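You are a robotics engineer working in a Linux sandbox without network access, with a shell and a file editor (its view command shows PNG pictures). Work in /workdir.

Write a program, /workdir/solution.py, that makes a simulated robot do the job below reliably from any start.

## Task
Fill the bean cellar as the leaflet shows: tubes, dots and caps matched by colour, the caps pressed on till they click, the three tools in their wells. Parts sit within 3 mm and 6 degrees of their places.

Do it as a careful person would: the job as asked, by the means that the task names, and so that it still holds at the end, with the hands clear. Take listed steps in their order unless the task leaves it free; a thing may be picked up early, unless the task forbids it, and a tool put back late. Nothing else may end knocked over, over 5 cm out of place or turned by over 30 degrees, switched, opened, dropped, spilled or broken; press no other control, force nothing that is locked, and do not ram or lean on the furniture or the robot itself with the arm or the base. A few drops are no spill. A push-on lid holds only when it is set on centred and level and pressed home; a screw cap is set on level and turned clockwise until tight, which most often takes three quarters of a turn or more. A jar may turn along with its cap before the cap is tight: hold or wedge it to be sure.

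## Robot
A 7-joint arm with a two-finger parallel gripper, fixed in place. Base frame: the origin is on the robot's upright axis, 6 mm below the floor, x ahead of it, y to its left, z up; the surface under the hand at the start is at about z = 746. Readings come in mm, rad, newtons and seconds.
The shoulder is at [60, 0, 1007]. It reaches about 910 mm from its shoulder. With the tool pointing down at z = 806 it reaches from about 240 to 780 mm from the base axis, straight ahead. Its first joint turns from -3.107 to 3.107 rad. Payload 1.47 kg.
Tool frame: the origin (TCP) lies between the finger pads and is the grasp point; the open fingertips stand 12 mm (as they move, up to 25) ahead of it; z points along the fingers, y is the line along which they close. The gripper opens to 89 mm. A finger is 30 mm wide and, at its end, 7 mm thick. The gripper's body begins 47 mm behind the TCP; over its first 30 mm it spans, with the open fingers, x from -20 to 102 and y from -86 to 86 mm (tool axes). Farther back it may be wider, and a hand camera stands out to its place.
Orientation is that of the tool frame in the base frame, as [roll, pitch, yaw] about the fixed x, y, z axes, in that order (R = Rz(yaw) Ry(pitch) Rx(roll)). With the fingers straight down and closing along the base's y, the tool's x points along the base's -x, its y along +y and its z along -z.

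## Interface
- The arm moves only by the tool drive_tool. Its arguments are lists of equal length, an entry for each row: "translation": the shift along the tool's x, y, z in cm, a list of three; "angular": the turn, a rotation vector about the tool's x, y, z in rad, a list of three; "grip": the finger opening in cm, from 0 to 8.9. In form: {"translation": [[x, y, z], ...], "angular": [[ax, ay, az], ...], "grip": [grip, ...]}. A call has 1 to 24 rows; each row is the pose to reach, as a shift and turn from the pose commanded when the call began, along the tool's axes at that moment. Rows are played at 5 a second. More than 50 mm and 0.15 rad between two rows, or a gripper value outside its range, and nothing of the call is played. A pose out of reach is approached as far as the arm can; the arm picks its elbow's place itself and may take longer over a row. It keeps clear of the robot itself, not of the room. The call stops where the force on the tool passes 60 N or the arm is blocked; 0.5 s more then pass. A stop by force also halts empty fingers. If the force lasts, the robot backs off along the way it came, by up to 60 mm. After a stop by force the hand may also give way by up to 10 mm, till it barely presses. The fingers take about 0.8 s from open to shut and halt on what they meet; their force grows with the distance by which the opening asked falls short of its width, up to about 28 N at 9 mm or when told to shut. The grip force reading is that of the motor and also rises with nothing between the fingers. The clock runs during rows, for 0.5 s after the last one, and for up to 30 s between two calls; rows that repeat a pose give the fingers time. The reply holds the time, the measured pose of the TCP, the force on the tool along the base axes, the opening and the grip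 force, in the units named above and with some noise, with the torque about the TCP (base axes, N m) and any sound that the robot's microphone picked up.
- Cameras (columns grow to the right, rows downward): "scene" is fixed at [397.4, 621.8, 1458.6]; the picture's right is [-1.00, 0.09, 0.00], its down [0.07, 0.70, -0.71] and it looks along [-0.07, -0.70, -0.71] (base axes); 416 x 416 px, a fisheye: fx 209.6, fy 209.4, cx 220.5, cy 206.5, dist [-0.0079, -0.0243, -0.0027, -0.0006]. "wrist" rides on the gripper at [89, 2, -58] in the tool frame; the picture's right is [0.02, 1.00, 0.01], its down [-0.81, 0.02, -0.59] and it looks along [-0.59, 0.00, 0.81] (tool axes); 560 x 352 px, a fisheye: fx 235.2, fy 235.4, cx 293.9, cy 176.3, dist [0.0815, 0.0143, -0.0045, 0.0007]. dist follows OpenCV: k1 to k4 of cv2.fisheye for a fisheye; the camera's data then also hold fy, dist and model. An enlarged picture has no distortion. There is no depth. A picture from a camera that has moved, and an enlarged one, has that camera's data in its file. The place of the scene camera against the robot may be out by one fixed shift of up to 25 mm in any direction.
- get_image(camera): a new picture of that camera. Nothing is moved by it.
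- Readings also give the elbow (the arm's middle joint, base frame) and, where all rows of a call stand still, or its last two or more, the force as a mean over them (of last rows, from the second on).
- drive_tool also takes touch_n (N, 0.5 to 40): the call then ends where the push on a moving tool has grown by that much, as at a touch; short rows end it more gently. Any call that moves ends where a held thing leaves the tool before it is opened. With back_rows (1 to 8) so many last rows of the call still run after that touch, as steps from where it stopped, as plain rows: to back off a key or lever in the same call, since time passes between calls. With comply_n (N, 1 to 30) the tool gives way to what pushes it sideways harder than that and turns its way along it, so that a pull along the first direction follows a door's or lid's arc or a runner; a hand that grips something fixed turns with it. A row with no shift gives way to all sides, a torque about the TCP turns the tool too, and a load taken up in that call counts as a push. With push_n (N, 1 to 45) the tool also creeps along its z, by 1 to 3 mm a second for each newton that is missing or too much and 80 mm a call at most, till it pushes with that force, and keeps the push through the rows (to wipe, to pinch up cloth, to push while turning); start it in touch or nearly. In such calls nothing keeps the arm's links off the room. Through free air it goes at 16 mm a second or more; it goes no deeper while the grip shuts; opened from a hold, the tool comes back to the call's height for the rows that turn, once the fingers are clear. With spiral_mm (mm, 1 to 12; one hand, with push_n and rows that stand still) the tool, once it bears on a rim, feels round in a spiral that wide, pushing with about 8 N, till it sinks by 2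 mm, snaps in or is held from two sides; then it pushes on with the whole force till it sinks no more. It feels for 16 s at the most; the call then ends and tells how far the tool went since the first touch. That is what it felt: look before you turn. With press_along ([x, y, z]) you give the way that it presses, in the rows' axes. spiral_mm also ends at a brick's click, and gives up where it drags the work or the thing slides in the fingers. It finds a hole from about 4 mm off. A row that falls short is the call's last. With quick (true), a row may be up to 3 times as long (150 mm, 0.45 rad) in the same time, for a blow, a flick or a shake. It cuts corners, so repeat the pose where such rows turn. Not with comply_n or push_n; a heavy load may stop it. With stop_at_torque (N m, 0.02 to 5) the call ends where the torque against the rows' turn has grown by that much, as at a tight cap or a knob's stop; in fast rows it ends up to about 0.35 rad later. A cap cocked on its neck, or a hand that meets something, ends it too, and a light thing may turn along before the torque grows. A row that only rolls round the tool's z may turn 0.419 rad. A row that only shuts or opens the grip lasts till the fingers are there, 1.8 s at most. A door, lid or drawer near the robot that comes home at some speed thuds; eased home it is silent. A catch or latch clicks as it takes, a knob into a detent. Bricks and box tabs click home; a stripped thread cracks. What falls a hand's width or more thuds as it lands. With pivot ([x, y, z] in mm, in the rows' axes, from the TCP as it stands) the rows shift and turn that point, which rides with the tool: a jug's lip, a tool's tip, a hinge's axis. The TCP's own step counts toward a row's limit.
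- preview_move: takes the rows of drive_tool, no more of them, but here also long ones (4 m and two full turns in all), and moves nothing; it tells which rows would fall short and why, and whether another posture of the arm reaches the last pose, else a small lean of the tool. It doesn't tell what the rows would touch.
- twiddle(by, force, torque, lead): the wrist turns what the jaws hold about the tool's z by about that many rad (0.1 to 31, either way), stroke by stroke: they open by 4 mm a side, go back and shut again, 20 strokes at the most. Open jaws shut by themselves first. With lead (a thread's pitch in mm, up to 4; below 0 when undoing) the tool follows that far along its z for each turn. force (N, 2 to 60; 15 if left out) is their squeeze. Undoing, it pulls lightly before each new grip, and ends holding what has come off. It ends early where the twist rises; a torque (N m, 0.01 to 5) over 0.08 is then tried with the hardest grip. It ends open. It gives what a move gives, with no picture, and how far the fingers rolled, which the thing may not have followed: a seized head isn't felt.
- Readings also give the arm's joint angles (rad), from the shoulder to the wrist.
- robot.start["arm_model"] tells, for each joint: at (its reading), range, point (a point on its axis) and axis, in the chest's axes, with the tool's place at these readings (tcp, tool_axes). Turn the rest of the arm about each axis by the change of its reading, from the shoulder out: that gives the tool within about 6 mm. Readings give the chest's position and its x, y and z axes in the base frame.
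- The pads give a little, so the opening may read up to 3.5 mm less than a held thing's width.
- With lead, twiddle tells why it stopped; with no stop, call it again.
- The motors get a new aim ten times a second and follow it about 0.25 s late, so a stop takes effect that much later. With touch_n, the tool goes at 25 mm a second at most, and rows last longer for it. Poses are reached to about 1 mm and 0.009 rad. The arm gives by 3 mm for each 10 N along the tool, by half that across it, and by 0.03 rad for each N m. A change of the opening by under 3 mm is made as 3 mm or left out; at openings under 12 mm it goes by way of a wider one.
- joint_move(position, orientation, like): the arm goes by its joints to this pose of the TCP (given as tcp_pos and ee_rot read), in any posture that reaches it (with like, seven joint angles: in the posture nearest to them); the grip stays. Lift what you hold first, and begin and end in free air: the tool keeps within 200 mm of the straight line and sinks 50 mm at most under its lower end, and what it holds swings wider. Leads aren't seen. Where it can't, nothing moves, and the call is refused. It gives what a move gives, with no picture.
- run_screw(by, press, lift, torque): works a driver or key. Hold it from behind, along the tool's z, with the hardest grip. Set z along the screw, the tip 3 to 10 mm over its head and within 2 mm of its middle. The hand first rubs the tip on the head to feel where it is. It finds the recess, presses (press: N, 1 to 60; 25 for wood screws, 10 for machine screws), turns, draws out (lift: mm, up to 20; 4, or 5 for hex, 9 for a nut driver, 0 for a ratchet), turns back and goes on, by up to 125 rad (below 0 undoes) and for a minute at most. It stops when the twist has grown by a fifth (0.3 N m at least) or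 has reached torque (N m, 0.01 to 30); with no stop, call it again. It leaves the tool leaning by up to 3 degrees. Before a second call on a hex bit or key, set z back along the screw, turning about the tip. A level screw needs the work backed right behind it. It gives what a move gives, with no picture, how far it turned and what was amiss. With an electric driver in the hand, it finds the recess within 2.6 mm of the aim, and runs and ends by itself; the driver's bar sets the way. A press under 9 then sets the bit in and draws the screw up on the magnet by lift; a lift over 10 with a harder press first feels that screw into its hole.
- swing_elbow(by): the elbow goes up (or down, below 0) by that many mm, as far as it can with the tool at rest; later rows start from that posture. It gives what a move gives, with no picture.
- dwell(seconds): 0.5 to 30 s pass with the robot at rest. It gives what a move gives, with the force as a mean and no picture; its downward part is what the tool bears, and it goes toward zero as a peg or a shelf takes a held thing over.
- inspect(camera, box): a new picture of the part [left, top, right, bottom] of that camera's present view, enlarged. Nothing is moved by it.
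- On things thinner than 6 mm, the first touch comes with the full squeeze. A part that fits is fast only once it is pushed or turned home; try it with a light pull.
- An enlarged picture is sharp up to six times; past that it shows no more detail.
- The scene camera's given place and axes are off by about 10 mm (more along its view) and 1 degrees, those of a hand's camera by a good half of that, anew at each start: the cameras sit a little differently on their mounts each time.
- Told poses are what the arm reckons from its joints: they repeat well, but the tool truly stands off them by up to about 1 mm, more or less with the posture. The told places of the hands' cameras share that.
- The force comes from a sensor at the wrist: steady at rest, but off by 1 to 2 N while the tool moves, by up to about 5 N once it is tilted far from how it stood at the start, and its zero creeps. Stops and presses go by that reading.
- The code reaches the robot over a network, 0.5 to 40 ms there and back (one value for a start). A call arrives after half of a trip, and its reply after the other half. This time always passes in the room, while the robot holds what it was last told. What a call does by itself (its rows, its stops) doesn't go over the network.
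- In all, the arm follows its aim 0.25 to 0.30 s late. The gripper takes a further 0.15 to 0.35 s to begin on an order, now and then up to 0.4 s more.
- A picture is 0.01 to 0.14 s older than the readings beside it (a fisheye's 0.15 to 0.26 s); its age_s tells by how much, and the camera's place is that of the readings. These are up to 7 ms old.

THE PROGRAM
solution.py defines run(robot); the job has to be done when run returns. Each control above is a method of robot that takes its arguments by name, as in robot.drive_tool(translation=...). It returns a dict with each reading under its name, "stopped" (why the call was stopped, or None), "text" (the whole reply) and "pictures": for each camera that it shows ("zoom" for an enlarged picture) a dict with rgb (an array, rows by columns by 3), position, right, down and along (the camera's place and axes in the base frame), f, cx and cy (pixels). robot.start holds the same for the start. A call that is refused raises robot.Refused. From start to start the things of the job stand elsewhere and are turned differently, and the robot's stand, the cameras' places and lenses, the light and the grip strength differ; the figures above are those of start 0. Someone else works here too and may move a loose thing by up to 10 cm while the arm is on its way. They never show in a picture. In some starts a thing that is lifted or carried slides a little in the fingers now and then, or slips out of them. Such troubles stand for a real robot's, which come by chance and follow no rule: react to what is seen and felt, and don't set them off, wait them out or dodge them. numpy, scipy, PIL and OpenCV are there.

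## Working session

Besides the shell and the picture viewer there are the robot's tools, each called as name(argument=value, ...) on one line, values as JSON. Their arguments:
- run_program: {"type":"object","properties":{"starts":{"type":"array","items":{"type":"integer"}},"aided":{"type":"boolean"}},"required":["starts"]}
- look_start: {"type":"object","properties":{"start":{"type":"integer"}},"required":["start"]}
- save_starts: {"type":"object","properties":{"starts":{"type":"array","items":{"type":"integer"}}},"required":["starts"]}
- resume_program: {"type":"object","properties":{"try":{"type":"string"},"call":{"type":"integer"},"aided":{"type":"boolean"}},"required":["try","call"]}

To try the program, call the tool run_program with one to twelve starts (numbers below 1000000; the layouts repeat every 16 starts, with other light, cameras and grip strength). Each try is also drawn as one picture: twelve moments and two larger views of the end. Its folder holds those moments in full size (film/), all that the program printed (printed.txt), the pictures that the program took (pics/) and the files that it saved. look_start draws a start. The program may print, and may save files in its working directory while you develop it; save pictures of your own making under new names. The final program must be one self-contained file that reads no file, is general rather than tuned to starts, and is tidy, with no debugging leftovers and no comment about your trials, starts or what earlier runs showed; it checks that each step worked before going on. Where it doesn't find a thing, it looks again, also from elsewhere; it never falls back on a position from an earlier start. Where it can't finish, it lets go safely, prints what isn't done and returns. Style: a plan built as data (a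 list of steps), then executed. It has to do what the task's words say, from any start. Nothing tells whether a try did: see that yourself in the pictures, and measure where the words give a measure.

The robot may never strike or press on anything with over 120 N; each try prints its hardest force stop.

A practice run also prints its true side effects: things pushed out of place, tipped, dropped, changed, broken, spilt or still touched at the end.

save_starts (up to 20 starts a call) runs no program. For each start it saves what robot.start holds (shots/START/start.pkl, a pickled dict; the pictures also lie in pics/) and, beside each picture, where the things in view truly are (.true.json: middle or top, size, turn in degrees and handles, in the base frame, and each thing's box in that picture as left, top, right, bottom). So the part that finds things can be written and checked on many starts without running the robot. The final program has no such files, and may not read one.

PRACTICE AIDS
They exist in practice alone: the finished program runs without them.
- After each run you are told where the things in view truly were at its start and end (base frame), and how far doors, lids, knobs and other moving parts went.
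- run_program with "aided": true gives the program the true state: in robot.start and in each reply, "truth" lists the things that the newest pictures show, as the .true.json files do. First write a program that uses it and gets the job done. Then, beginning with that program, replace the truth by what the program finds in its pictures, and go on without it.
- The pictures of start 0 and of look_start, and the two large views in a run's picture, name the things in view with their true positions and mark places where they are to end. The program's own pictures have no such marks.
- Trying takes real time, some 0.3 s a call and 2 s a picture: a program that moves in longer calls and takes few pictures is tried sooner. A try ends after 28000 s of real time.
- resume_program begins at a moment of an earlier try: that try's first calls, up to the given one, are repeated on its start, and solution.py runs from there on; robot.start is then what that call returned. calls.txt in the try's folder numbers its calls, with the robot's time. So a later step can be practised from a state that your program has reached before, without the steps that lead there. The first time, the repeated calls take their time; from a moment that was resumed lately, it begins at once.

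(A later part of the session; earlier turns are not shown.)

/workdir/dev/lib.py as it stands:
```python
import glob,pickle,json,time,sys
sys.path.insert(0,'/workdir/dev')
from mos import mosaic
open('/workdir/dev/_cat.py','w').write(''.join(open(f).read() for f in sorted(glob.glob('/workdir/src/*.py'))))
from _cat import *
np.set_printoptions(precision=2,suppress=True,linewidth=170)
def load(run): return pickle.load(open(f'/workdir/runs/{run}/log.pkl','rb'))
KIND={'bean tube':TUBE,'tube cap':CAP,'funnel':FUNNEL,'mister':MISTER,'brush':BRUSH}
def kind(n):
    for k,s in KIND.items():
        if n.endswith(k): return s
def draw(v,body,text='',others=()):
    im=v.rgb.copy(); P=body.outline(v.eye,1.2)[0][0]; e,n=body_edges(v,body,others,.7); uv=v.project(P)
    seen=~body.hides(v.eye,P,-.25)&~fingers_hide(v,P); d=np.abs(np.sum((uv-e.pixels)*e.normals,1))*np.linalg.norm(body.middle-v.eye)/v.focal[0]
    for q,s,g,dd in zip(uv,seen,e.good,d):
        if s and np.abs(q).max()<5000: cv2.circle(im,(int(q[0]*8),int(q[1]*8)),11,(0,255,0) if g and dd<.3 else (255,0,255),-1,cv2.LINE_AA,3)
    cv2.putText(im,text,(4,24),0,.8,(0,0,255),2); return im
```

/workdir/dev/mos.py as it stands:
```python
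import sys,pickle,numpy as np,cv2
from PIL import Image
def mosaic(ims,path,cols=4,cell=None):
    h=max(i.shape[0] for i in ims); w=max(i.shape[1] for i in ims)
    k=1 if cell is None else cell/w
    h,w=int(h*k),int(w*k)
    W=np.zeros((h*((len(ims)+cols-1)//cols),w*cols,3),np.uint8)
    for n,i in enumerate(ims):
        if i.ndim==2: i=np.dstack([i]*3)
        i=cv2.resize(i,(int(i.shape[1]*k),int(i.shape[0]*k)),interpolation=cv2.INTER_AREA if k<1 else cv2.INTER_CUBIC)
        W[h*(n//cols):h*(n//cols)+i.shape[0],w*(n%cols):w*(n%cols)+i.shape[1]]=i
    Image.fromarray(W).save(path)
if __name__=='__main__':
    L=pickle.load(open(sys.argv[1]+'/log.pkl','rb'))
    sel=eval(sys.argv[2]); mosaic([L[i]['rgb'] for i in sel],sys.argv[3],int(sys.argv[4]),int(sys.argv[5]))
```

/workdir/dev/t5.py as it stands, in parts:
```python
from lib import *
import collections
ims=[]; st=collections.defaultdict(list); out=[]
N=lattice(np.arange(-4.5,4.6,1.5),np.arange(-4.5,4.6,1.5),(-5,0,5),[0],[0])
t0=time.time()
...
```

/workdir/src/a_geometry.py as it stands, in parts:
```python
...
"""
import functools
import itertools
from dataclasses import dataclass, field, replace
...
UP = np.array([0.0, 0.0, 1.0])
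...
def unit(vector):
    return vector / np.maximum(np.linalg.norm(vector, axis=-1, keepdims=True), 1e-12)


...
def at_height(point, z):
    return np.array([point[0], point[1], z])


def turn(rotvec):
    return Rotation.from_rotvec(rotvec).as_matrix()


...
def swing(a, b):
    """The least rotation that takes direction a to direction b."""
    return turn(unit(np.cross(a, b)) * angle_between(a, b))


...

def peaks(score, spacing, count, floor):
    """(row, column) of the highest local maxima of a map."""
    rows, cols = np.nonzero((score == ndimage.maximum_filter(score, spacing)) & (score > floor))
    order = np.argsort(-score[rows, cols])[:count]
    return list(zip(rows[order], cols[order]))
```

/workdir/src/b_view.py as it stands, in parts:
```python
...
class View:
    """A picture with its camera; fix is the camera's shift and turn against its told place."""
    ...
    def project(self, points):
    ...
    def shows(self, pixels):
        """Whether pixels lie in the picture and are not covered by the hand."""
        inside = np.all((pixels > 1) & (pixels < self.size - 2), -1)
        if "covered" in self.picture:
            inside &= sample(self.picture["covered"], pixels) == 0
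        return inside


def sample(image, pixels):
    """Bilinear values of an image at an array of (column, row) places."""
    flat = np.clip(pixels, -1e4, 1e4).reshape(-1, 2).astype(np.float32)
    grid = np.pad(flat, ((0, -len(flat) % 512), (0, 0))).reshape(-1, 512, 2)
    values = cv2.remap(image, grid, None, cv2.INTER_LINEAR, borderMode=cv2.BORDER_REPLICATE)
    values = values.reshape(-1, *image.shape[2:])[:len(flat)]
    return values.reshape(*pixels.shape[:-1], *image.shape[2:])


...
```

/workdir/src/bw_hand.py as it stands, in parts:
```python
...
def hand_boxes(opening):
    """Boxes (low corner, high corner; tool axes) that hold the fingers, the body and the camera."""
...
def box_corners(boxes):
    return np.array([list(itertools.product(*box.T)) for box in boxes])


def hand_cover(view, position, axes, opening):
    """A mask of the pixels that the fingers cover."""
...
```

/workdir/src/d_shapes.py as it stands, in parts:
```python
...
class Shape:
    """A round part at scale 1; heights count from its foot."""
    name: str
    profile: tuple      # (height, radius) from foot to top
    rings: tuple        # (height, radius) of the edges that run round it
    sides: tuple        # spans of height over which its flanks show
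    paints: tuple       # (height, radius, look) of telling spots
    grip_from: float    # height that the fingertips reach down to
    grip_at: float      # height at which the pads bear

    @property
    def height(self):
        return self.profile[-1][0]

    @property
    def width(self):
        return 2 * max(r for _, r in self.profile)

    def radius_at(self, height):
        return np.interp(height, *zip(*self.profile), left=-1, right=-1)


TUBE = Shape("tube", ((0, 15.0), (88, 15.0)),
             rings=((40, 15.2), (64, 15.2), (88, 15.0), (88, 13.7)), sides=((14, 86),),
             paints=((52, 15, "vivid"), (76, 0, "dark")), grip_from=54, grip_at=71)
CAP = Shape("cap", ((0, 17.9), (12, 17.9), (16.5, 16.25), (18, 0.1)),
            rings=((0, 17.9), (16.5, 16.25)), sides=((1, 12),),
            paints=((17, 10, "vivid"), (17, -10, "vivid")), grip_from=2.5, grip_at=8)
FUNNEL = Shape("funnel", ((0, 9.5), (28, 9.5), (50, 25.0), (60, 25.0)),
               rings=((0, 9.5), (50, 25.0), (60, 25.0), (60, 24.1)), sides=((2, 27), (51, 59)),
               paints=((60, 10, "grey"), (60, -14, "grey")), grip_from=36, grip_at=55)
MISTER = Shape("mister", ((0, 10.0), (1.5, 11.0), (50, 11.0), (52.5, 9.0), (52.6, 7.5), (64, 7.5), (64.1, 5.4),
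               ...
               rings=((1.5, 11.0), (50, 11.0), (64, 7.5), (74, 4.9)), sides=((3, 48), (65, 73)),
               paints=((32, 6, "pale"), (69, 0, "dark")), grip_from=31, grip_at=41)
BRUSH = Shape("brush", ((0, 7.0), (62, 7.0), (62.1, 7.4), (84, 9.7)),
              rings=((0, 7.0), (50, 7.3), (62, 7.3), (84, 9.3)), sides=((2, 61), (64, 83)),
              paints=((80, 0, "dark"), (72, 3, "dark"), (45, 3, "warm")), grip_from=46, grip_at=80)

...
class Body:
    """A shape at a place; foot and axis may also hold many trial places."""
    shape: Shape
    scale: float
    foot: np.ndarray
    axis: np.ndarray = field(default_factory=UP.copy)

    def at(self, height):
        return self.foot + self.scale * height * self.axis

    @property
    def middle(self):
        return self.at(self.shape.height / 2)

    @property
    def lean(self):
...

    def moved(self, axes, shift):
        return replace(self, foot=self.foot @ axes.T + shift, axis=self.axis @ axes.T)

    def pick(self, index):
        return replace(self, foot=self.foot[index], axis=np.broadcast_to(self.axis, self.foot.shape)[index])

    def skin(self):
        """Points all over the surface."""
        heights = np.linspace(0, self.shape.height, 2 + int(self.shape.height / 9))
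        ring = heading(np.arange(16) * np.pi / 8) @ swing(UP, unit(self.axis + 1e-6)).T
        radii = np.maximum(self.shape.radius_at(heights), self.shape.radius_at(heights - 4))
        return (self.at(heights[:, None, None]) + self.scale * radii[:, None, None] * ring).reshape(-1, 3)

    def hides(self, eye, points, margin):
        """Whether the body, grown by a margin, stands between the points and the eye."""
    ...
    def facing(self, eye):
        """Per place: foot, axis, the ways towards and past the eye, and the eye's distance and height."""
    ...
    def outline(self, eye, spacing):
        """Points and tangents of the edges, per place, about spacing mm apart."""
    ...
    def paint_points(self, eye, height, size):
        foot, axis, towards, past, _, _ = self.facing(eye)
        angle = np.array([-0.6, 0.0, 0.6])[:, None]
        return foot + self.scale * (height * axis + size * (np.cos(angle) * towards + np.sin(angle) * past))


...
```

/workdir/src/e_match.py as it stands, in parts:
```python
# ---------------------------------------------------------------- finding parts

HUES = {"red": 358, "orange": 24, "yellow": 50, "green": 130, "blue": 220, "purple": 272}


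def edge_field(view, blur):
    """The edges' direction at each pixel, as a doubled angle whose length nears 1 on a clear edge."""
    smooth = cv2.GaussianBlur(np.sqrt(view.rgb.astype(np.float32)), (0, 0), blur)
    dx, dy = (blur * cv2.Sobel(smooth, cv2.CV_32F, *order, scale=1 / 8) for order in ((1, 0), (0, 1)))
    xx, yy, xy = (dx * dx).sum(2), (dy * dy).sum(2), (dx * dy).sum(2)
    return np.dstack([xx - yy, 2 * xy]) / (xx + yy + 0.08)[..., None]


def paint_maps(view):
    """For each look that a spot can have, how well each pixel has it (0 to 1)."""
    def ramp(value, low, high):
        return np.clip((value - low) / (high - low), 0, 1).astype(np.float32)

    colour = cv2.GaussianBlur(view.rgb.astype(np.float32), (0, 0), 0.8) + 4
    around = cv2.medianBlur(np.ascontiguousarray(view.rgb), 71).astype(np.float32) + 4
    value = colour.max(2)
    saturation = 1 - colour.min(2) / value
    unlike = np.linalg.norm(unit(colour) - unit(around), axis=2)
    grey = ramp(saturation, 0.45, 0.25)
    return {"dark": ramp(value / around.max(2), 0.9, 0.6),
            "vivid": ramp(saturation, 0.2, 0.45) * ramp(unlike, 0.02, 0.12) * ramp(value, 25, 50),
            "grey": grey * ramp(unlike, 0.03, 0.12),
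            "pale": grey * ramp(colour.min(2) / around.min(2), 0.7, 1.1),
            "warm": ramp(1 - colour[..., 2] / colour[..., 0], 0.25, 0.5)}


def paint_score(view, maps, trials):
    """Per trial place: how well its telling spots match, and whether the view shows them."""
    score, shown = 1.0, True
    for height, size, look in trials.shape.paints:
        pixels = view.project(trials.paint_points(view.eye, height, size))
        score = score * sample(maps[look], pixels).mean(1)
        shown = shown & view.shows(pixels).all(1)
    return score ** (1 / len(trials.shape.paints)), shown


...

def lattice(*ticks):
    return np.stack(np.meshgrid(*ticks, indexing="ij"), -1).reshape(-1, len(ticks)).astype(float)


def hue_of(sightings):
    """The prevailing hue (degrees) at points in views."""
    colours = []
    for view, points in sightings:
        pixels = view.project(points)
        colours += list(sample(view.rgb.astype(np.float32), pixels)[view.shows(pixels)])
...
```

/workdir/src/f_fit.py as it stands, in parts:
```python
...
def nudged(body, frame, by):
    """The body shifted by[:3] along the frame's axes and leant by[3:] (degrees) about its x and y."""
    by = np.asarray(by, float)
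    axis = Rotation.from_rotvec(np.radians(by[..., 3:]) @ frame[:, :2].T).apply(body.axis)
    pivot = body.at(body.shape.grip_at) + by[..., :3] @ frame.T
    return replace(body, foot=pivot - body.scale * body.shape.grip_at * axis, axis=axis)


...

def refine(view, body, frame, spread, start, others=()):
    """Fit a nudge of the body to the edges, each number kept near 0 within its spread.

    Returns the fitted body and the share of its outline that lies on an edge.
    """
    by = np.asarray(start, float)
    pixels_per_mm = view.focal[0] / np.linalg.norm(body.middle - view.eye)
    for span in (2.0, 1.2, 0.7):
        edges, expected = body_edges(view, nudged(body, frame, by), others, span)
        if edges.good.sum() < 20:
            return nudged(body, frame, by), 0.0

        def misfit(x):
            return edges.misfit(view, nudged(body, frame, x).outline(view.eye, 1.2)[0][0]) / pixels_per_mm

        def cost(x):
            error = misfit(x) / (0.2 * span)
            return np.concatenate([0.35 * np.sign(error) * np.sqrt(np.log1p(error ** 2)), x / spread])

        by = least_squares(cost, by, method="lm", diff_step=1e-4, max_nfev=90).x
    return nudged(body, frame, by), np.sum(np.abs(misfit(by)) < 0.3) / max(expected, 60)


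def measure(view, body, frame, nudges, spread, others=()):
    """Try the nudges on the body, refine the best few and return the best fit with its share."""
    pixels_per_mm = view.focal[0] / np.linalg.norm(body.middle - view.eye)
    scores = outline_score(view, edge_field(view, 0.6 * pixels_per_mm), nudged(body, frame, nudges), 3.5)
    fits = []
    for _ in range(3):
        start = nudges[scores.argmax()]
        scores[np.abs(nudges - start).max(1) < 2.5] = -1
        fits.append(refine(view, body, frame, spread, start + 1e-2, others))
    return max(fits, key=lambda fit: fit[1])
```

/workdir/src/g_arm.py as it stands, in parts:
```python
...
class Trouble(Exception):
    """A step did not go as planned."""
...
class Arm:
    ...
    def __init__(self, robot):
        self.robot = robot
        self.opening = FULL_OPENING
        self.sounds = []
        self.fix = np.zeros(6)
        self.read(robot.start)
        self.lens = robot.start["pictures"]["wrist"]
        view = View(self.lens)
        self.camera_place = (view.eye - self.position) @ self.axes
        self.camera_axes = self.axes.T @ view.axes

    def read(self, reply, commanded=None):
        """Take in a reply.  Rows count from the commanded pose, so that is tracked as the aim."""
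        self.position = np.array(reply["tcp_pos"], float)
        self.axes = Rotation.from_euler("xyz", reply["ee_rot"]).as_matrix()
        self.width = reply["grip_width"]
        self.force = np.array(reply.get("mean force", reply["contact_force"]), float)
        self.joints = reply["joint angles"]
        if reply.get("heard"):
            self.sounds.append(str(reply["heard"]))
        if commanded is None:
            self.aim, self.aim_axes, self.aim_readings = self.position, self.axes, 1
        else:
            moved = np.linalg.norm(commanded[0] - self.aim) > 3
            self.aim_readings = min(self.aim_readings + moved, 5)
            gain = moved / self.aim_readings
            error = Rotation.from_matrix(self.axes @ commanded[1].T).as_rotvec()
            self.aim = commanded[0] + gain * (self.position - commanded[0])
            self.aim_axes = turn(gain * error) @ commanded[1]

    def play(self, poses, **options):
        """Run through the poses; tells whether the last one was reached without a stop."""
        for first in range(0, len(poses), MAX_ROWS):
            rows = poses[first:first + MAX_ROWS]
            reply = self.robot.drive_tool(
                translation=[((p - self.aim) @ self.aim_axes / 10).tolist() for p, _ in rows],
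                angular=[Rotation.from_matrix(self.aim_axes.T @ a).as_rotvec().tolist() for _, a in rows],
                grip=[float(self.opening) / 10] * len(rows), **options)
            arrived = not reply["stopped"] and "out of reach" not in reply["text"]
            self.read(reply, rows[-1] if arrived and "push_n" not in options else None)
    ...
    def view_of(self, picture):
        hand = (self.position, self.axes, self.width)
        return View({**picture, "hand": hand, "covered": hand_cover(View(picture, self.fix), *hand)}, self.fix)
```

run_program(starts=[33,51,1007,5530])

```text
start 33: the program ran to its end; ended at 13 s after 6 calls; force stops 0; side effects: none; picture: runs/010_start33/film.png
truly, at the start (base frame, mm): bean cellar block middle [482.0, 363.0, 761.0], turned 48.0 degrees; red bean tube middle [662.0, 164.0, 790.0], turned -11.0 degrees; orange bean tube middle [216.0, 691.0, 785.0], turned 48.0 degrees; yellow bean tube middle [612.0, 205.0, 790.0], turned -35.0 degrees; green bean tube middle [617.0, 110.0, 790.0], turned -131.0 degrees; blue bean tube middle [567.0, 152.0, 790.0], turned 113.0 degrees; purple bean tube middle [667.0, 68.0, 790.0], turned 166.0 degrees; bean funnel middle [221.0, 497.0, 776.0], turned 140.0 degrees; bean mister middle [761.0, 204.0, 783.0], turned 9.0 degrees; grinder brush middle [685.0, 269.0, 788.0], turned 90.0 degrees; red tube cap middle [308.0, 561.0, 766.0], turned -7.0 degrees; yellow tube cap middle [251.0, 591.0, 766.0], turned 77.0 degrees; green tube cap middle [325.0, 511.0, 766.0], turned 142.0 degrees; blue tube cap middle [373.0, 540.0, 766.0], turned 84.0 degrees; purple tube cap middle [347.0, 611.0, 766.0], turned -147.0 degrees; bean tube board middle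 [675.0, 179.0, 749.0], turned 140.0 degrees
truly, at the end (base frame, mm): bean cellar block middle [482.0, 363.0, 761.0], turned 48.0 degrees; red bean tube middle [662.0, 164.0, 790.0], turned -11.0 degrees; orange bean tube middle [216.0, 691.0, 785.0], turned 48.0 degrees; yellow bean tube middle [612.0, 205.0, 790.0], turned -35.0 degrees; green bean tube middle [617.0, 110.0, 790.0], turned -131.0 degrees; blue bean tube middle [567.0, 152.0, 790.0], turned 113.0 degrees; purple bean tube middle [667.0, 68.0, 790.0], turned 166.0 degrees; bean funnel middle [221.0, 497.0, 776.0], turned 140.0 degrees; bean mister middle [761.0, 204.0, 783.0], turned 9.0 degrees; grinder brush middle [685.0, 269.0, 788.0], turned 90.0 degrees; orange tube cap middle [295.0, 640.0, 766.0], turned 6.0 degrees; green tube cap middle [325.0, 511.0, 766.0], turned 142.0 degrees; blue tube cap middle [373.0, 540.0, 766.0], turned 84.0 degrees; tube cap board middle [275.0, 549.0, 749.0], turned 134.0 degrees; bean tube board middle [675.0, 179.0, 749.0], turned 140.0 degrees; bean cellar leaflet middle [653.0, 684.0, 873.0], turned -32.0 degrees

start 51: the program ran to its end; ended at 11 s after 6 calls; force stops 0; side effects: none; picture: runs/010_start51/film.png
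truly, at the start (base frame, mm): bean cellar block middle [473.0, -124.0, 765.0], turned -15.0 degrees; red bean tube middle [554.0, 202.0, 796.0], turned -70.0 degrees; orange bean tube middle [458.0, 285.0, 790.0], turned -145.0 degrees; yellow bean tube middle [474.0, 141.0, 796.0], turned 42.0 degrees; green bean tube middle [617.0, 91.0, 790.0], turned -38.0 degrees; blue bean tube middle [547.0, 134.0, 796.0], turned 19.0 degrees; purple bean tube middle [467.0, 72.0, 796.0], turned 0.0 degrees; bean funnel middle [577.0, -424.0, 781.0], turned -107.0 degrees; bean mister middle [530.0, 286.0, 783.0], turned -85.0 degrees; grinder brush middle [369.0, 97.0, 793.0], turned -128.0 degrees; red tube cap middle [488.0, -326.0, 770.0], turned 167.0 degrees; orange tube cap middle [448.0, -467.0, 770.0], turned 22.0 degrees; yellow tube cap middle [371.0, -488.0, 770.0], turned -41.0 degrees; green tube cap middle [380.0, -418.0, 770.0], turned 67.0 degrees; blue tube cap middle [423.0, -321.0, 770.0], turned -71.0 degrees; purple tube cap middle [477.0, -403.0, 770.0], turned 74.0 degrees
truly, at the end (base frame, mm): bean cellar block middle [473.0, -124.0, 765.0], turned -15.0 degrees; red bean tube middle [554.0, 202.0, 796.0], turned -70.0 degrees; orange bean tube middle [458.0, 285.0, 790.0], turned -145.0 degrees; yellow bean tube middle [474.0, 141.0, 796.0], turned 42.0 degrees; green bean tube middle [617.0, 91.0, 790.0], turned -38.0 degrees; blue bean tube middle [547.0, 134.0, 796.0], turned 19.0 degrees; purple bean tube middle [467.0, 72.0, 796.0], turned 0.0 degrees; bean funnel middle [577.0, -424.0, 781.0], turned -107.0 degrees; bean mister middle [530.0, 286.0, 783.0], turned -85.0 degrees; grinder brush middle [369.0, 97.0, 793.0], turned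 -128.0 degrees; red tube cap middle [488.0, -326.0, 770.0], turned 167.0 degrees; orange tube cap middle [448.0, -467.0, 770.0], turned 22.0 degrees; yellow tube cap middle [371.0, -488.0, 770.0], turned -41.0 degrees; green tube cap middle [380.0, -418.0, 770.0], turned 67.0 degrees; blue tube cap middle [423.0, -321.0, 770.0], turned -71.0 degrees; purple tube cap middle [477.0, -403.0, 770.0], turned 74.0 degrees

start 1007: the program ran to its end; ended at 11 s after 6 calls; force stops 0; side effects: none; picture: runs/010_start1007/film.png
truly, at the start (base frame, mm): bean cellar block middle [494.0, 203.0, 758.0], turned -53.0 degrees; orange bean tube middle [328.0, 339.0, 788.0], turned -84.0 degrees; yellow bean tube middle [227.0, 433.0, 788.0], turned 59.0 degrees; green bean tube middle [485.0, 373.0, 783.0], turned -102.0 degrees; blue bean tube middle [278.0, 386.0, 788.0], turned -56.0 degrees; purple bean tube middle [328.0, 441.0, 788.0], turned 6.0 degrees; bean funnel middle [762.0, 57.0, 773.0], turned 141.0 degrees; bean mister middle [182.0, 466.0, 776.0], turned -26.0 degrees; grinder brush middle [248.0, 276.0, 786.0], turned 61.0 degrees; red tube cap middle [652.0, -15.0, 763.0], turned -107.0 degrees; orange tube cap middle [614.0, -50.0, 763.0], turned 29.0 degrees; yellow tube cap middle [578.0, 14.0, 763.0], turned 18.0 degrees; green tube cap middle [740.0, -45.0, 763.0], turned 175.0 degrees; blue tube cap middle [666.0, -131.0, 763.0], turned 43.0 degrees; purple tube cap middle [648.0, 38.0, 763.0], turned 60.0 degrees; tube cap board middle [701.0, 6.0, 745.0], turned -50.0 degrees
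truly, at the end (base frame, mm): bean cellar block middle [494.0, 203.0, 758.0], turned -53.0 degrees; orange bean tube middle [328.0, 339.0, 788.0], turned -84.0 degrees; yellow bean tube middle [227.0, 433.0, 788.0], turned 59.0 degrees; green bean tube middle [485.0, 373.0, 783.0], turned -102.0 degrees; blue bean tube middle [278.0, 386.0, 788.0], turned -56.0 degrees; purple bean tube middle [328.0, 441.0, 788.0], turned 6.0 degrees; bean funnel middle [762.0, 57.0, 773.0], turned 141.0 degrees; bean mister middle [182.0, 466.0, 776.0], turned -26.0 degrees; grinder brush middle [248.0, 276.0, 786.0], turned 61.0 degrees; red tube cap middle [652.0, -15.0, 763.0], turned -107.0 degrees; yellow tube cap middle [578.0, 14.0, 763.0], turned 18.0 degrees; green tube cap middle [740.0, -45.0, 763.0], turned 175.0 degrees; blue tube cap middle [666.0, -131.0, 763.0], turned 43.0 degrees; purple tube cap middle [648.0, 38.0, 763.0], turned 60.0 degrees; bean cellar leaflet middle [629.0, 471.0, 869.0], turned -51.0 degrees; tube cap board middle [701.0, 6.0, 745.0], turned -50.0 degrees

start 5530: the program ran to its end; ended at 11 s after 6 calls; force stops 0; side effects: none; picture: runs/010_start5530/film.png
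truly, at the start (base frame, mm): bean cellar block middle [463.0, 231.0, 751.0], turned 35.0 degrees; red bean tube middle [381.0, 442.0, 779.0], turned -180.0 degrees; orange bean tube middle [339.0, 489.0, 779.0], turned -14.0 degrees; yellow bean tube middle [288.0, 443.0, 779.0], turned -114.0 degrees; green bean tube middle [460.0, 445.0, 775.0], turned 105.0 degrees; blue bean tube middle [331.0, 396.0, 779.0], turned 131.0 degrees; purple bean tube middle [373.0, 349.0, 779.0], turned -16.0 degrees; bean funnel middle [779.0, 35.0, 766.0], turned 78.0 degrees; bean mister middle [186.0, 437.0, 768.0], turned 117.0 degrees; grinder brush middle [295.0, 297.0, 778.0], turned -161.0 degrees; red tube cap middle [734.0, -58.0, 756.0], turned -166.0 degrees; orange tube cap middle [669.0, -103.0, 756.0], turned -95.0 degrees; yellow tube cap middle [647.0, -49.0, 756.0], turned 67.0 degrees; green tube cap middle [707.0, -8.0, 756.0], turned 42.0 degrees; blue tube cap middle [608.0, -2.0, 756.0], turned 70.0 degrees; purple tube cap middle [658.0, 5.0, 756.0], turned -8.0 degrees
truly, at the end (base frame, mm): bean cellar block middle [463.0, 231.0, 751.0], turned 35.0 degrees; red bean tube middle [381.0, 442.0, 779.0], turned -180.0 degrees; orange bean tube middle [339.0, 489.0, 779.0], turned -14.0 degrees; yellow bean tube middle [288.0, 443.0, 779.0], turned -114.0 degrees; green bean tube middle [460.0, 445.0, 775.0], turned 105.0 degrees; blue bean tube middle [331.0, 396.0, 779.0], turned 131.0 degrees; purple bean tube middle [373.0, 349.0, 779.0], turned -16.0 degrees; bean funnel middle [779.0, 35.0, 766.0], turned 78.0 degrees; bean mister middle [186.0, 437.0, 768.0], turned 117.0 degrees; grinder brush middle [295.0, 297.0, 778.0], turned -161.0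 degrees; red tube cap middle [734.0, -58.0, 756.0], turned -166.0 degrees; orange tube cap middle [669.0, -103.0, 756.0], turned -95.0 degrees; yellow tube cap middle [647.0, -49.0, 756.0], turned 67.0 degrees; green tube cap middle [707.0, -8.0, 756.0], turned 42.0 degrees; blue tube cap middle [608.0, -2.0, 756.0], turned 70.0 degrees; purple tube cap middle [658.0, 5.0, 756.0], turned -8.0 degrees
```

```bash
cd /workdir && python3 -c "
import sys,glob; sys.path.insert(0,'dev')
from mos import *
mosaic([np.array(Image.open(f)) for f in sorted(glob.glob('runs/010_*/leaf.png'))],'/tmp/m.png',2,760)"
```

```text
(no output)
```

View /tmp/m.png

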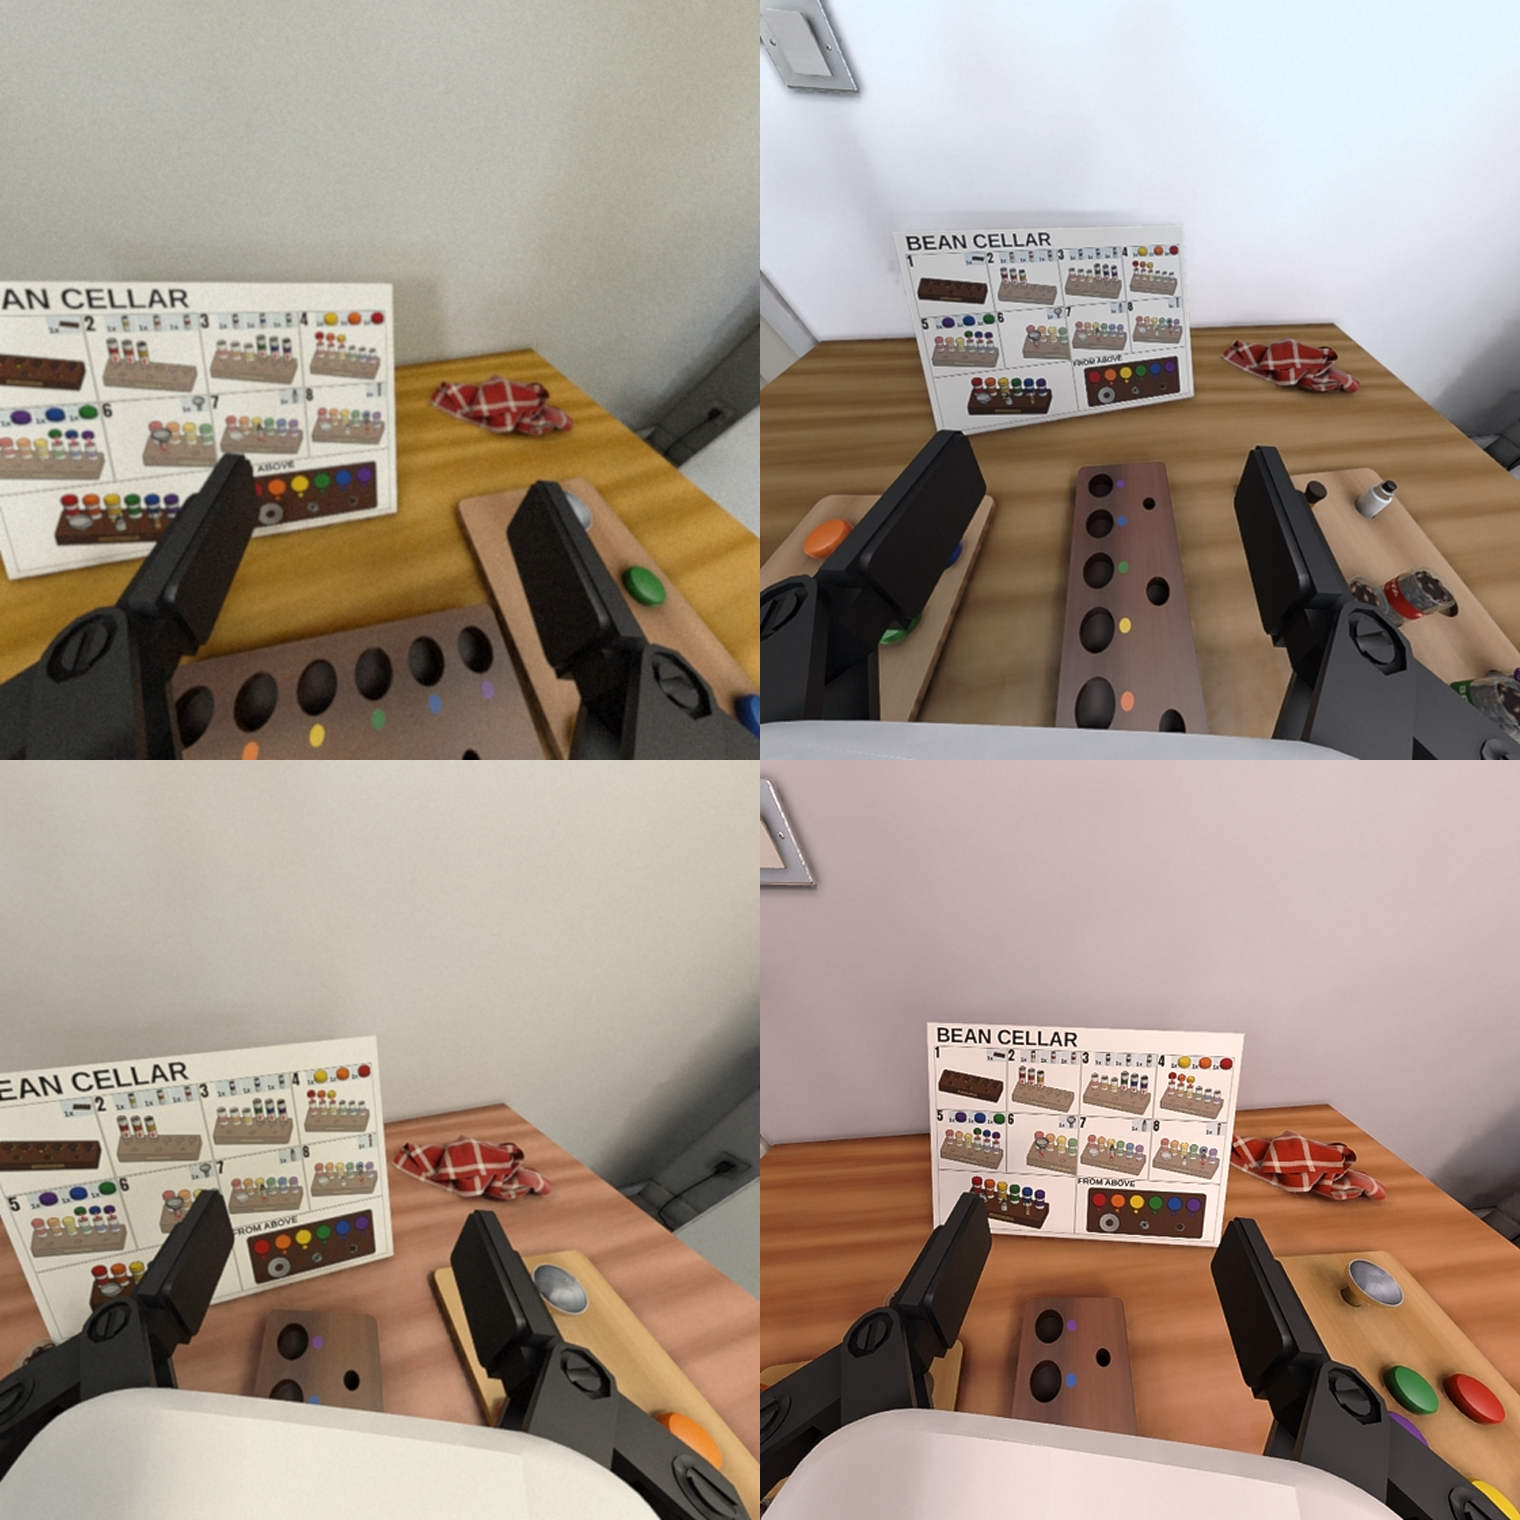

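```bash
cd /workdir && python3 - <<'EOF'
import json,glob,collections,pickle
c=collections.Counter()
for f in glob.glob('shots/*/pics/*.true.json'):
    d=json.load(open(f)); 
    for t in (d if isinstance(d,list) else d.get('things',[])):
        c[(t['name'].split()[-1],t.get('tilt'))]+=1
print(c); print(t)
s=pickle.load(open('shots/0/start.pkl','rb'))
print({k:v for k,v in s['arm_model'].items()})
EOF
cat dev/t4.py
```

```text
Counter({('tube', 0): 192, ('cap', 0): 186, ('block', 0): 32, ('mister', 0): 32, ('brush', 0): 32, ('funnel', 0): 30, ('board', 0): 2})
{'name': 'purple tube cap', 'centre': [347.0, 611.0, 766.0], 'size': [36.0, 36.0, 18.0], 'yaw': -147.0, 'tilt': 0, 'foot_top_z': [757.0, 775.0], 'box': [197, 290, 210, 302]}
{'at': [1.16274, -0.26791, -0.64158, 2.15461, -0.17104, 1.20794, -2.53893], 'range': [[-3.05433, 3.05433], [-2.02458, 2.05949], [-3.05433, 3.05433], [-0.05236, 3.15905], [-3.05433, 3.05433], [-1.65806, 3.10669], [-3.05433, 3.05433]], 'point': [[60.0, 0.0, 0.0], [60.0, 0.0, 0.0], [29.2, -71.2, 282.5], [74.2, -46.4, 293.7], [368.4, 138.6, 243.7], [368.4, 138.6, 243.7], [431.2, 181.5, 146.7]], 'axis': [[0.0, 0.0, 1.0], [-0.9179, 0.3968, 0.0], [-0.1051, -0.243, 0.9643], [-0.5063, 0.8477, 0.1585], [0.7721, 0.5274, -0.3546], [-0.5643, 0.8256, -0.0007], [0.0008, -0.0003, -1.0]], 'slides': [False, False, False, False, False, False, False], 'tcp': [431.3, 181.4, -3.1], 'tool_axes': [[-1.0, 0.0031, -0.0008], [0.0031, 1.0, -0.0003], [0.0008, -0.0003, -1.0]]}
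from lib import *
KIND={'bean tube':TUBE,'tube cap':CAP,'funnel':FUNNEL,'mister':MISTER,'brush':BRUSH}
ims=[]
for run in ['005_start16','005_start19','005_start25','005_start12','005_start20']:
    L=load(run); T=L[0]['all']; fix,b=pickle.load(open(f'runs/{run}/cal.pkl','rb')); V=[]
    for p in L:
        if p['tag']=='survey': v=View(p,fix); p['covered']=hand_cover(v,p['tcp'],p['R'],p['width']); V.append(v)
    im=V[3].rgb.copy(); im[...,1]=np.maximum(im[...,1],V[3].picture['covered']//2); ims.append(im)
    t0=time.time(); S=Survey(V)
    g=lattice(np.arange(-300,1000,5.),np.arange(-900,900,5.),[0]); r=radius(g.T); g=g[(r>260)&(r<880)&(abs(wrap(azimuth(g.T)-azimuth(b.top)))<1.25)]
    for key,shape in KIND.items():
        tr={n:np.array(t['centre']) for n,t in T.items() if n.endswith(key)}
        res=S.search(Body(shape,b.scale,g+[0,0,b.table_z+(16*b.scale if shape is CAP else 2.5)]),len(tr)+2)
        out=[]
        for sc,body in res:
            n=min(tr,key=lambda n:np.linalg.norm(tr[n]-body.middle)); d=np.linalg.norm((tr[n]-body.middle)[:2])
            out.append('%.2f %s'%(sc,'%s %.0fmm h%.0f'%(n[:3],d,S.hue(body)) if d<8 else 'X(%.0f)'%d))
        print(run[4:],shape.name,' | '.join(out))
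    print(time.time()-t0)
mosaic(ims,'pics/a.png',3)
```

```bash
cd /workdir && cp -r src /tmp/src_v1 && python3 - <<'EOF'
def sub(path, *pairs):
    s=open(path).read()
    for a,b in pairs:
        assert s.count(a)==1,(path,a,s.count(a))
        s=s.replace(a,b)
    open(path,'w').write(s)
open('dev/sub.py','w').write('''def sub(path, *pairs):
    s=open(path).read()
    for a,b in pairs:
        assert s.count(a)==1,(path,a,s.count(a))
        s=s.replace(a,b)
    open(path,'w').write(s)
def subdef(path, name, new):
    """replace a def (function or method) by name"""
    import re
    s=open(path).read(); L=s.split('\\n')
    i=[k for k,l in enumerate(L) if re.match(r'\\s*def %s\\('%name,l)]; assert len(i)==1,(name,i); i=i[0]
    ind=len(L[i])-len(L[i].lstrip()); j=i+1
    while j<len(L) and (not L[j].strip() or len(L[j])-len(L[j].lstrip())>ind): j+=1
    k=j
    while not L[k-1].strip(): k-=1
    L[i:(k if new else j)]=new.strip('\\n').split('\\n') if new else []
    open(path,'w').write('\\n'.join(L))
''')
import sys; sys.path.insert(0,'dev')
from sub import *
sub('src/a_geometry.py',("import functools\n","import collections\nimport functools\n"),
("def peaks(",'''def lattice(*ticks):
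    return np.stack(np.meshgrid(*ticks, indexing="ij"), -1).reshape(-1, len(ticks)).astype(float)


def ramp(value, low, high):
    return np.clip((value - low) / (high - low), 0, 1).astype(np.float32)


def peaks('''))
sub('src/b_view.py',('''        return inside

''','''        return inside

    def cover(self, clouds):
        """A mask of the pixels that convex things, given as clouds of points, cover."""
        mask = np.zeros(self.rgb.shape[:2], np.uint8)
        for cloud in clouds:
            pixels = np.clip(self.project(cloud), -5000, 5000)
            cv2.fillConvexPoly(mask, cv2.convexHull(np.rint(pixels).astype(np.int32)), 255)
        return mask

'''))
subdef('src/bw_hand.py','hand_cover','')
sub('src/d_shapes.py',
('''    grip_at: float      # height at which the pads bear
''','''    grip_at: float      # height at which the pads bear
    grip_lying: float   # the same when it lies on its side
    lying_slope: float = 0.0
    tinted: tuple = ()  # (height, radius) of spots that have the part's own colour
'''),
('grip_from=54, grip_at=71)','grip_from=54, grip_at=71, grip_lying=60,\n             tinted=((43, 15), (61, 15)))'),
('rings=((0, 17.9), (16.5, 16.25))','rings=((0, 17.9), (0, 15.6), (16.5, 16.25))'),
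('grip_from=2.5, grip_at=8)','grip_from=2.5, grip_at=8, grip_lying=8,\n            tinted=((9, 8), (9, -8)))'),
('grip_from=36, grip_at=55)','grip_from=36, grip_at=55, grip_lying=55,\n               lying_slope=0.3)'),
('grip_from=31, grip_at=41)','grip_from=31, grip_at=41, grip_lying=42)'),
('grip_from=46, grip_at=80)','grip_from=46, grip_at=80,\n              grip_lying=50)'),
('''    axis: np.ndarray = field(default_factory=UP.copy)
''','''    axis: np.ndarray = field(default_factory=UP.copy)
    hue: float = None
'''),
('''    def moved(self, axes, shift):''','''    @property
    def frame(self):
        return swing(UP, unit(self.axis + 1e-6))

    def flipped(self):
        """End for end, with the coloured spots where they are."""
        pivot = np.mean([height for height, _ in self.shape.tinted] or self.shape.height / 2)
        return replace(self, foot=self.at(2 * pivot), axis=-self.axis)

    def resting(self, ground, axis):
        """With its middle over points on the ground, and touching that ground."""
        level = np.hypot(axis[0], axis[1])
        lift = max(size * level - height * axis[2] for height, size in self.shape.profile)
        shift = self.scale * at_height(-self.shape.height / 2 * axis, lift)
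        return replace(self, foot=ground + shift, axis=axis)

    def moved(self, axes, shift):'''),
("@ swing(UP, unit(self.axis + 1e-6)).T\n","@ self.frame.T\n"))
open('src/e_match.py','w').write('''# ---------------------------------------------------------------- finding parts

HUES = {"red": 358, "orange": 24, "yellow": 50, "green": 130, "blue": 220, "purple": 272}


def hue_gap(a, b):
    return np.abs((a - b + 180) % 360 - 180)


def hue_of(sightings):
    """The prevailing hue (degrees) at points in views."""
    colours = []
    for view, points in sightings:
        pixels = view.project(points)
        colours += list(sample(view.rgb.astype(np.float32), pixels)[view.shows(pixels)])
    if not colours:
        return np.nan
    hue, saturation, _ = cv2.cvtColor(np.array([colours]), cv2.COLOR_RGB2HSV)[0].T
    return hue[np.argmin(np.minimum(hue_gap(hue[:, None], hue), 30) @ saturation ** 2)]


def colour_names(hues):
    """Give each hue a different one of the colour names."""
    gaps = np.nan_to_num(hue_gap(np.array(hues)[:, None], np.array(list(HUES.values()))), nan=90)
    return [list(HUES)[column] for column in linear_sum_assignment(np.minimum(gaps, 30) ** 2)[1]]


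def edge_field(view, blur):
    """The edges' direction at each pixel, as a doubled angle whose length nears 1 on a clear edge."""
    smooth = cv2.GaussianBlur(np.sqrt(view.rgb.astype(np.float32)), (0, 0), blur)
    dx, dy = (blur * cv2.Sobel(smooth, cv2.CV_32F, *order, scale=1 / 8) for order in ((1, 0), (0, 1)))
    xx, yy, xy = (dx * dx).sum(2), (dy * dy).sum(2), (dx * dy).sum(2)
    return np.dstack([xx - yy, 2 * xy]) / (xx + yy + 0.08)[..., None]


def paint_maps(view):
    """For each look that a spot can have, how well each pixel of a wide view has it (0 to 1)."""
    colour = cv2.GaussianBlur(view.rgb.astype(np.float32), (0, 0), 0.8) + 4
    around = cv2.medianBlur(np.ascontiguousarray(view.rgb), 71).astype(np.float32) + 4
    value = colour.max(2)
    saturation = 1 - colour.min(2) / value
    unlike = np.linalg.norm(unit(colour) - unit(around), axis=2)
    grey = ramp(saturation, 0.45, 0.25)
    return {"dark": ramp(value / around.max(2), 0.9, 0.6),
            "vivid": ramp(saturation, 0.2, 0.45) * ramp(unlike, 0.02, 0.12) * ramp(value, 25, 50),
            "grey": grey * ramp(unlike, 0.03, 0.12),
            "pale": grey * ramp(colour.min(2) / around.min(2), 0.7, 1.1),
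            "warm": ramp(1 - colour[..., 2] / colour[..., 0], 0.25, 0.5)}


def paint_score(view, maps, trials):
    """Per trial place: how well its telling spots match, and whether the view shows them."""
    score, shown = 1.0, True
    for height, size, look in trials.shape.paints:
        pixels = view.project(trials.paint_points(view.eye, height, size))
        score = score * sample(maps[look], pixels).mean(1)
        shown = shown & view.shows(pixels).all(1)
    return score ** (1 / len(trials.shape.paints)), shown


def tint_score(view, trials):
    """Per trial place: how well the part's own colour shows where it should (0 to 1)."""
    if trials.hue is None:
        return np.ones(len(np.atleast_2d(trials.foot)))
    points = np.concatenate([trials.paint_points(view.eye, *spot) for spot in trials.shape.tinted], 1)
    colours = cv2.cvtColor(sample(view.rgb, view.project(points)).astype(np.float32), cv2.COLOR_RGB2HSV)
    match = ramp(hue_gap(colours[..., 0], trials.hue), 20, 12) * ramp(colours[..., 1], 0.1, 0.25)
    return ramp(match.mean(1), 0.0, 0.8)


def outline_score(view, edges, trials, spacing=6.0):
    """Per trial place: how well the picture's edges follow the outline (up to 1)."""
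    points, tangents = trials.outline(view.eye, spacing)
    *_, distance, height = trials.facing(view.eye)
    _, firsts, groups = np.unique(np.rint(np.arctan2(height, distance).ravel() / 0.1),
                                  return_index=True, return_inverse=True)
    seen = ~np.array([trials.pick(i).hides(view.eye, points[i], -0.3) for i in firsts])[groups]
    pixels = view.project(points)
    along = unit(view.project(points + 0.2 * tangents) - pixels)
    found = sample(edges, pixels)
    agree = (found[..., 0] * (along[..., 1] ** 2 - along[..., 0] ** 2)
             - found[..., 1] * 2 * along[..., 0] * along[..., 1])
    return np.sum(agree * seen * view.shows(pixels), 1) / seen.sum(1)


class Survey:
    """Several wide views of the table, searched together; known things are left out of them."""

    def __init__(self, views, known=()):
        self.layers = []
        for view in views:
            free = view.cover([body.skin() for body in known]) == 0
            maps = {look: free * values for look, values in paint_maps(view).items()}
            self.layers.append((view, maps, edge_field(view, 1.2)))

    def score(self, trials, outlines):
        total, weight = 0.0, 0.5
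        for view, maps, edges in self.layers:
            score, shown = paint_score(view, maps, trials)
            score = score * tint_score(view, trials)
            if outlines:
                score = score * outline_score(view, edges, trials)
            nearness = shown * np.minimum(1.0, (450 / np.linalg.norm(trials.foot - view.eye, axis=1)) ** 4)
            total, weight = total + score * nearness, weight + nearness
        return total / weight

    def search(self, trials, count):
        """The best-matching distinct places among the trials, as (score, body)."""
        likely = trials.pick(np.argsort(-self.score(trials, False))[:len(trials.foot) // 15 + 1])
        scores = self.score(likely, True)
        found = []
        while len(found) < count and scores.max() > 0:
            found.append((scores.max(), likely.pick(scores.argmax())))
            scores[np.linalg.norm((likely.middle - found[-1][1].middle)[:, :2], axis=1) < 26] = 0
        return found

    def polish(self, body, leans):
        """Shift the body, and lean it if that is allowed, till it matches best; gives (score, body)."""
        ticks = (0, -1, 1)
        for size in (3, 3, 3, 1.5, 1.5, 0.8) if leans else (2, 1, 1):
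            lean = 3 * np.array(ticks) if leans else [0]
            trials = nudged(body, body.frame, size * lattice(ticks, ticks, ticks, lean, lean))
            scores = self.score(trials, True)
            body = trials.pick(scores.argmax())
        return scores.max(), body

    def hue(self, body):
        height, size, _ = body.shape.paints[0]
        return hue_of([(view, body.paint_points(view.eye, height, size)[0]) for view, _, _ in self.layers])


def best_distinct(scored, count, apart):
    """The best of (score, body) pairs, leaving out those with both ends near a better one's."""
    kept = []
    for score, body in sorted(scored, key=lambda entry: -entry[0]):
        ends = np.array([[0], [body.shape.height]])
        if all(np.linalg.norm(body.at(ends) - other.at(ends), axis=1).max() > apart for _, other in kept):
            kept.append((score, body))
    return kept[:count]


''')
sub('src/f_fit.py',
("    return nudged(body, frame, by), np.sum(np.abs(misfit(by)) < 0.3) / max(expected, 60)\n",
 "    fitted = nudged(body, frame, by)\n    return fitted, np.sum(np.abs(misfit(by)) < 0.3) / max(expected, 60) * colour_weight(view, fitted)[0]\n"),
("    Returns the fitted body and the share of its outline that lies on an edge.\n","    Returns the fitted body and its match: the share of its outline that lies on an edge.\n"),
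("def refine(",'''def colour_weight(view, trials):
    return 0.4 + 0.6 * tint_score(view, trials)


def refine('''),
("    scores = outline_score(view, edge_field(view, 0.6 * pixels_per_mm), nudged(body, frame, nudges), 3.5)\n",
 "    trials = nudged(body, frame, nudges)\n    scores = outline_score(view, edge_field(view, 0.6 * pixels_per_mm), trials, 3.5) * colour_weight(view, trials)\n"))
sub('src/g_arm.py',
("        self.sounds = []\n","        self.held = None    # the part in the fingers, in the tool's axes\n        self.clicked = False\n"),
('''        if reply.get("heard"):
            self.sounds.append(str(reply["heard"]))
''','''        self.clicked |= any(sound in str(reply.get("heard")) for sound in ("snap", "click"))
'''),
("            moved = np.linalg.norm(commanded[0] - self.aim) > 3\n","            moved = np.linalg.norm(commanded[0] - self.aim) > 3 and np.linalg.norm(commanded[0] - self.position) < 2\n"),
('''            self.aim_axes = turn(gain * error) @ commanded[1]
''','''            self.aim_axes = turn(gain * error) @ commanded[1]
        if self.held and self.width < self.opening + 2:
            self.held = None
            raise Trouble("it slipped out of the fingers")

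    def in_hand(self):
        return self.held.moved(self.axes, self.position)

    def hold(self, body):
        self.held = body.moved(self.axes.T, -self.position @ self.axes)
'''),
('''        return View({**picture, "hand": hand, "covered": hand_cover(View(picture, self.fix), *hand)}, self.fix)''',
'''        fingers = box_corners(hand_boxes(self.width)[[0, 1, 2, 4, 5, 6]]) @ self.axes.T + self.position
        return View({**picture, "hand": hand, "covered": View(picture, self.fix).cover(fingers)}, self.fix)'''))
EOF
grep -n "moved =" -B3 -A6 src/g_arm.py; python3 -c "
import pickle; s=pickle.load(open('/workdir/shots/0/start.pkl','rb')); print(list(s.keys()))"; grep -rn "heard\|mean f" runs/006_start2/printed.txt | head -5 | cut -c1-300
```

```text
43-        if commanded is None:
44-            self.aim, self.aim_axes, self.aim_readings = self.position, self.axes, 1
45-        else:
46:            moved = np.linalg.norm(commanded[0] - self.aim) > 3 and np.linalg.norm(commanded[0] - self.position) < 2
47-            self.aim_readings = min(self.aim_readings + moved, 5)
48-            gain = moved / self.aim_readings
49-            error = Rotation.from_matrix(self.axes @ commanded[1].T).as_rotvec()
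50-            self.aim = commanded[0] + gain * (self.position - commanded[0])
51-            self.aim_axes = turn(gain * error) @ commanded[1]
52-        if self.held and self.width < self.opening + 2:
['stopped', 'text', 'clock', 'tcp_pos', 'ee_rot', 'contact_force', 'wrist_torque', 'grip_width', 'finger_force', 'joint angles', 'elbow', 'chest position', 'chest axes', 'pictures', 'arm_model']
3:yellow bean tube down clock: 34.5 | tcp_pos: [251.5, 489.9, 821.4] | contact_force: [0.2, 0.0, -0.1] | mean force: [0.21, 0.4, -0.45] | wrist_torque: [-0.01, 0.02, 0.01] | grip_width: 48.8 | finger_force: 0.1
4:grip clock: 35.7 | tcp_pos: [251.6, 489.9, 821.6] | contact_force: [0.2, 0.1, 0.0] | mean force: [0.3, 0.12, -0.06] | wrist_torque: [-0.03, 0.04, 0.0] | grip_width: 28.3 | finger_force: 19.2
5:up clock: 38.9 | tcp_pos: [251.8, 490.2, 972.8] | contact_force: [0.3, 0.1, -0.6] | mean force: [0.08, 0.01, -0.22] | wrist_torque: [-0.03, 0.04, -0.01] | grip_width: 28.3 | finger_force: 19.5
8:clock: 64.3 | tcp_pos: [362.1, 277.1, 828.2] | contact_force: [0.1, 0.3, -0.3] | mean force: [0.14, 0.15, -0.07] | wrist_torque: [-0.05, 0.01, 0.0] | grip_width: 43.7 | finger_force: 0.1
10:yellow tube cap down clock: 72.5 | tcp_pos: [623.3, 90.7, 776.8] | contact_force: [0.2, 0.0, -0.2] | mean force: [0.66, 0.13, -0.69] | wrist_torque: [-0.03, 0.02, 0.0] | grip_width: 50.4 | finger_force: 0.0
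```

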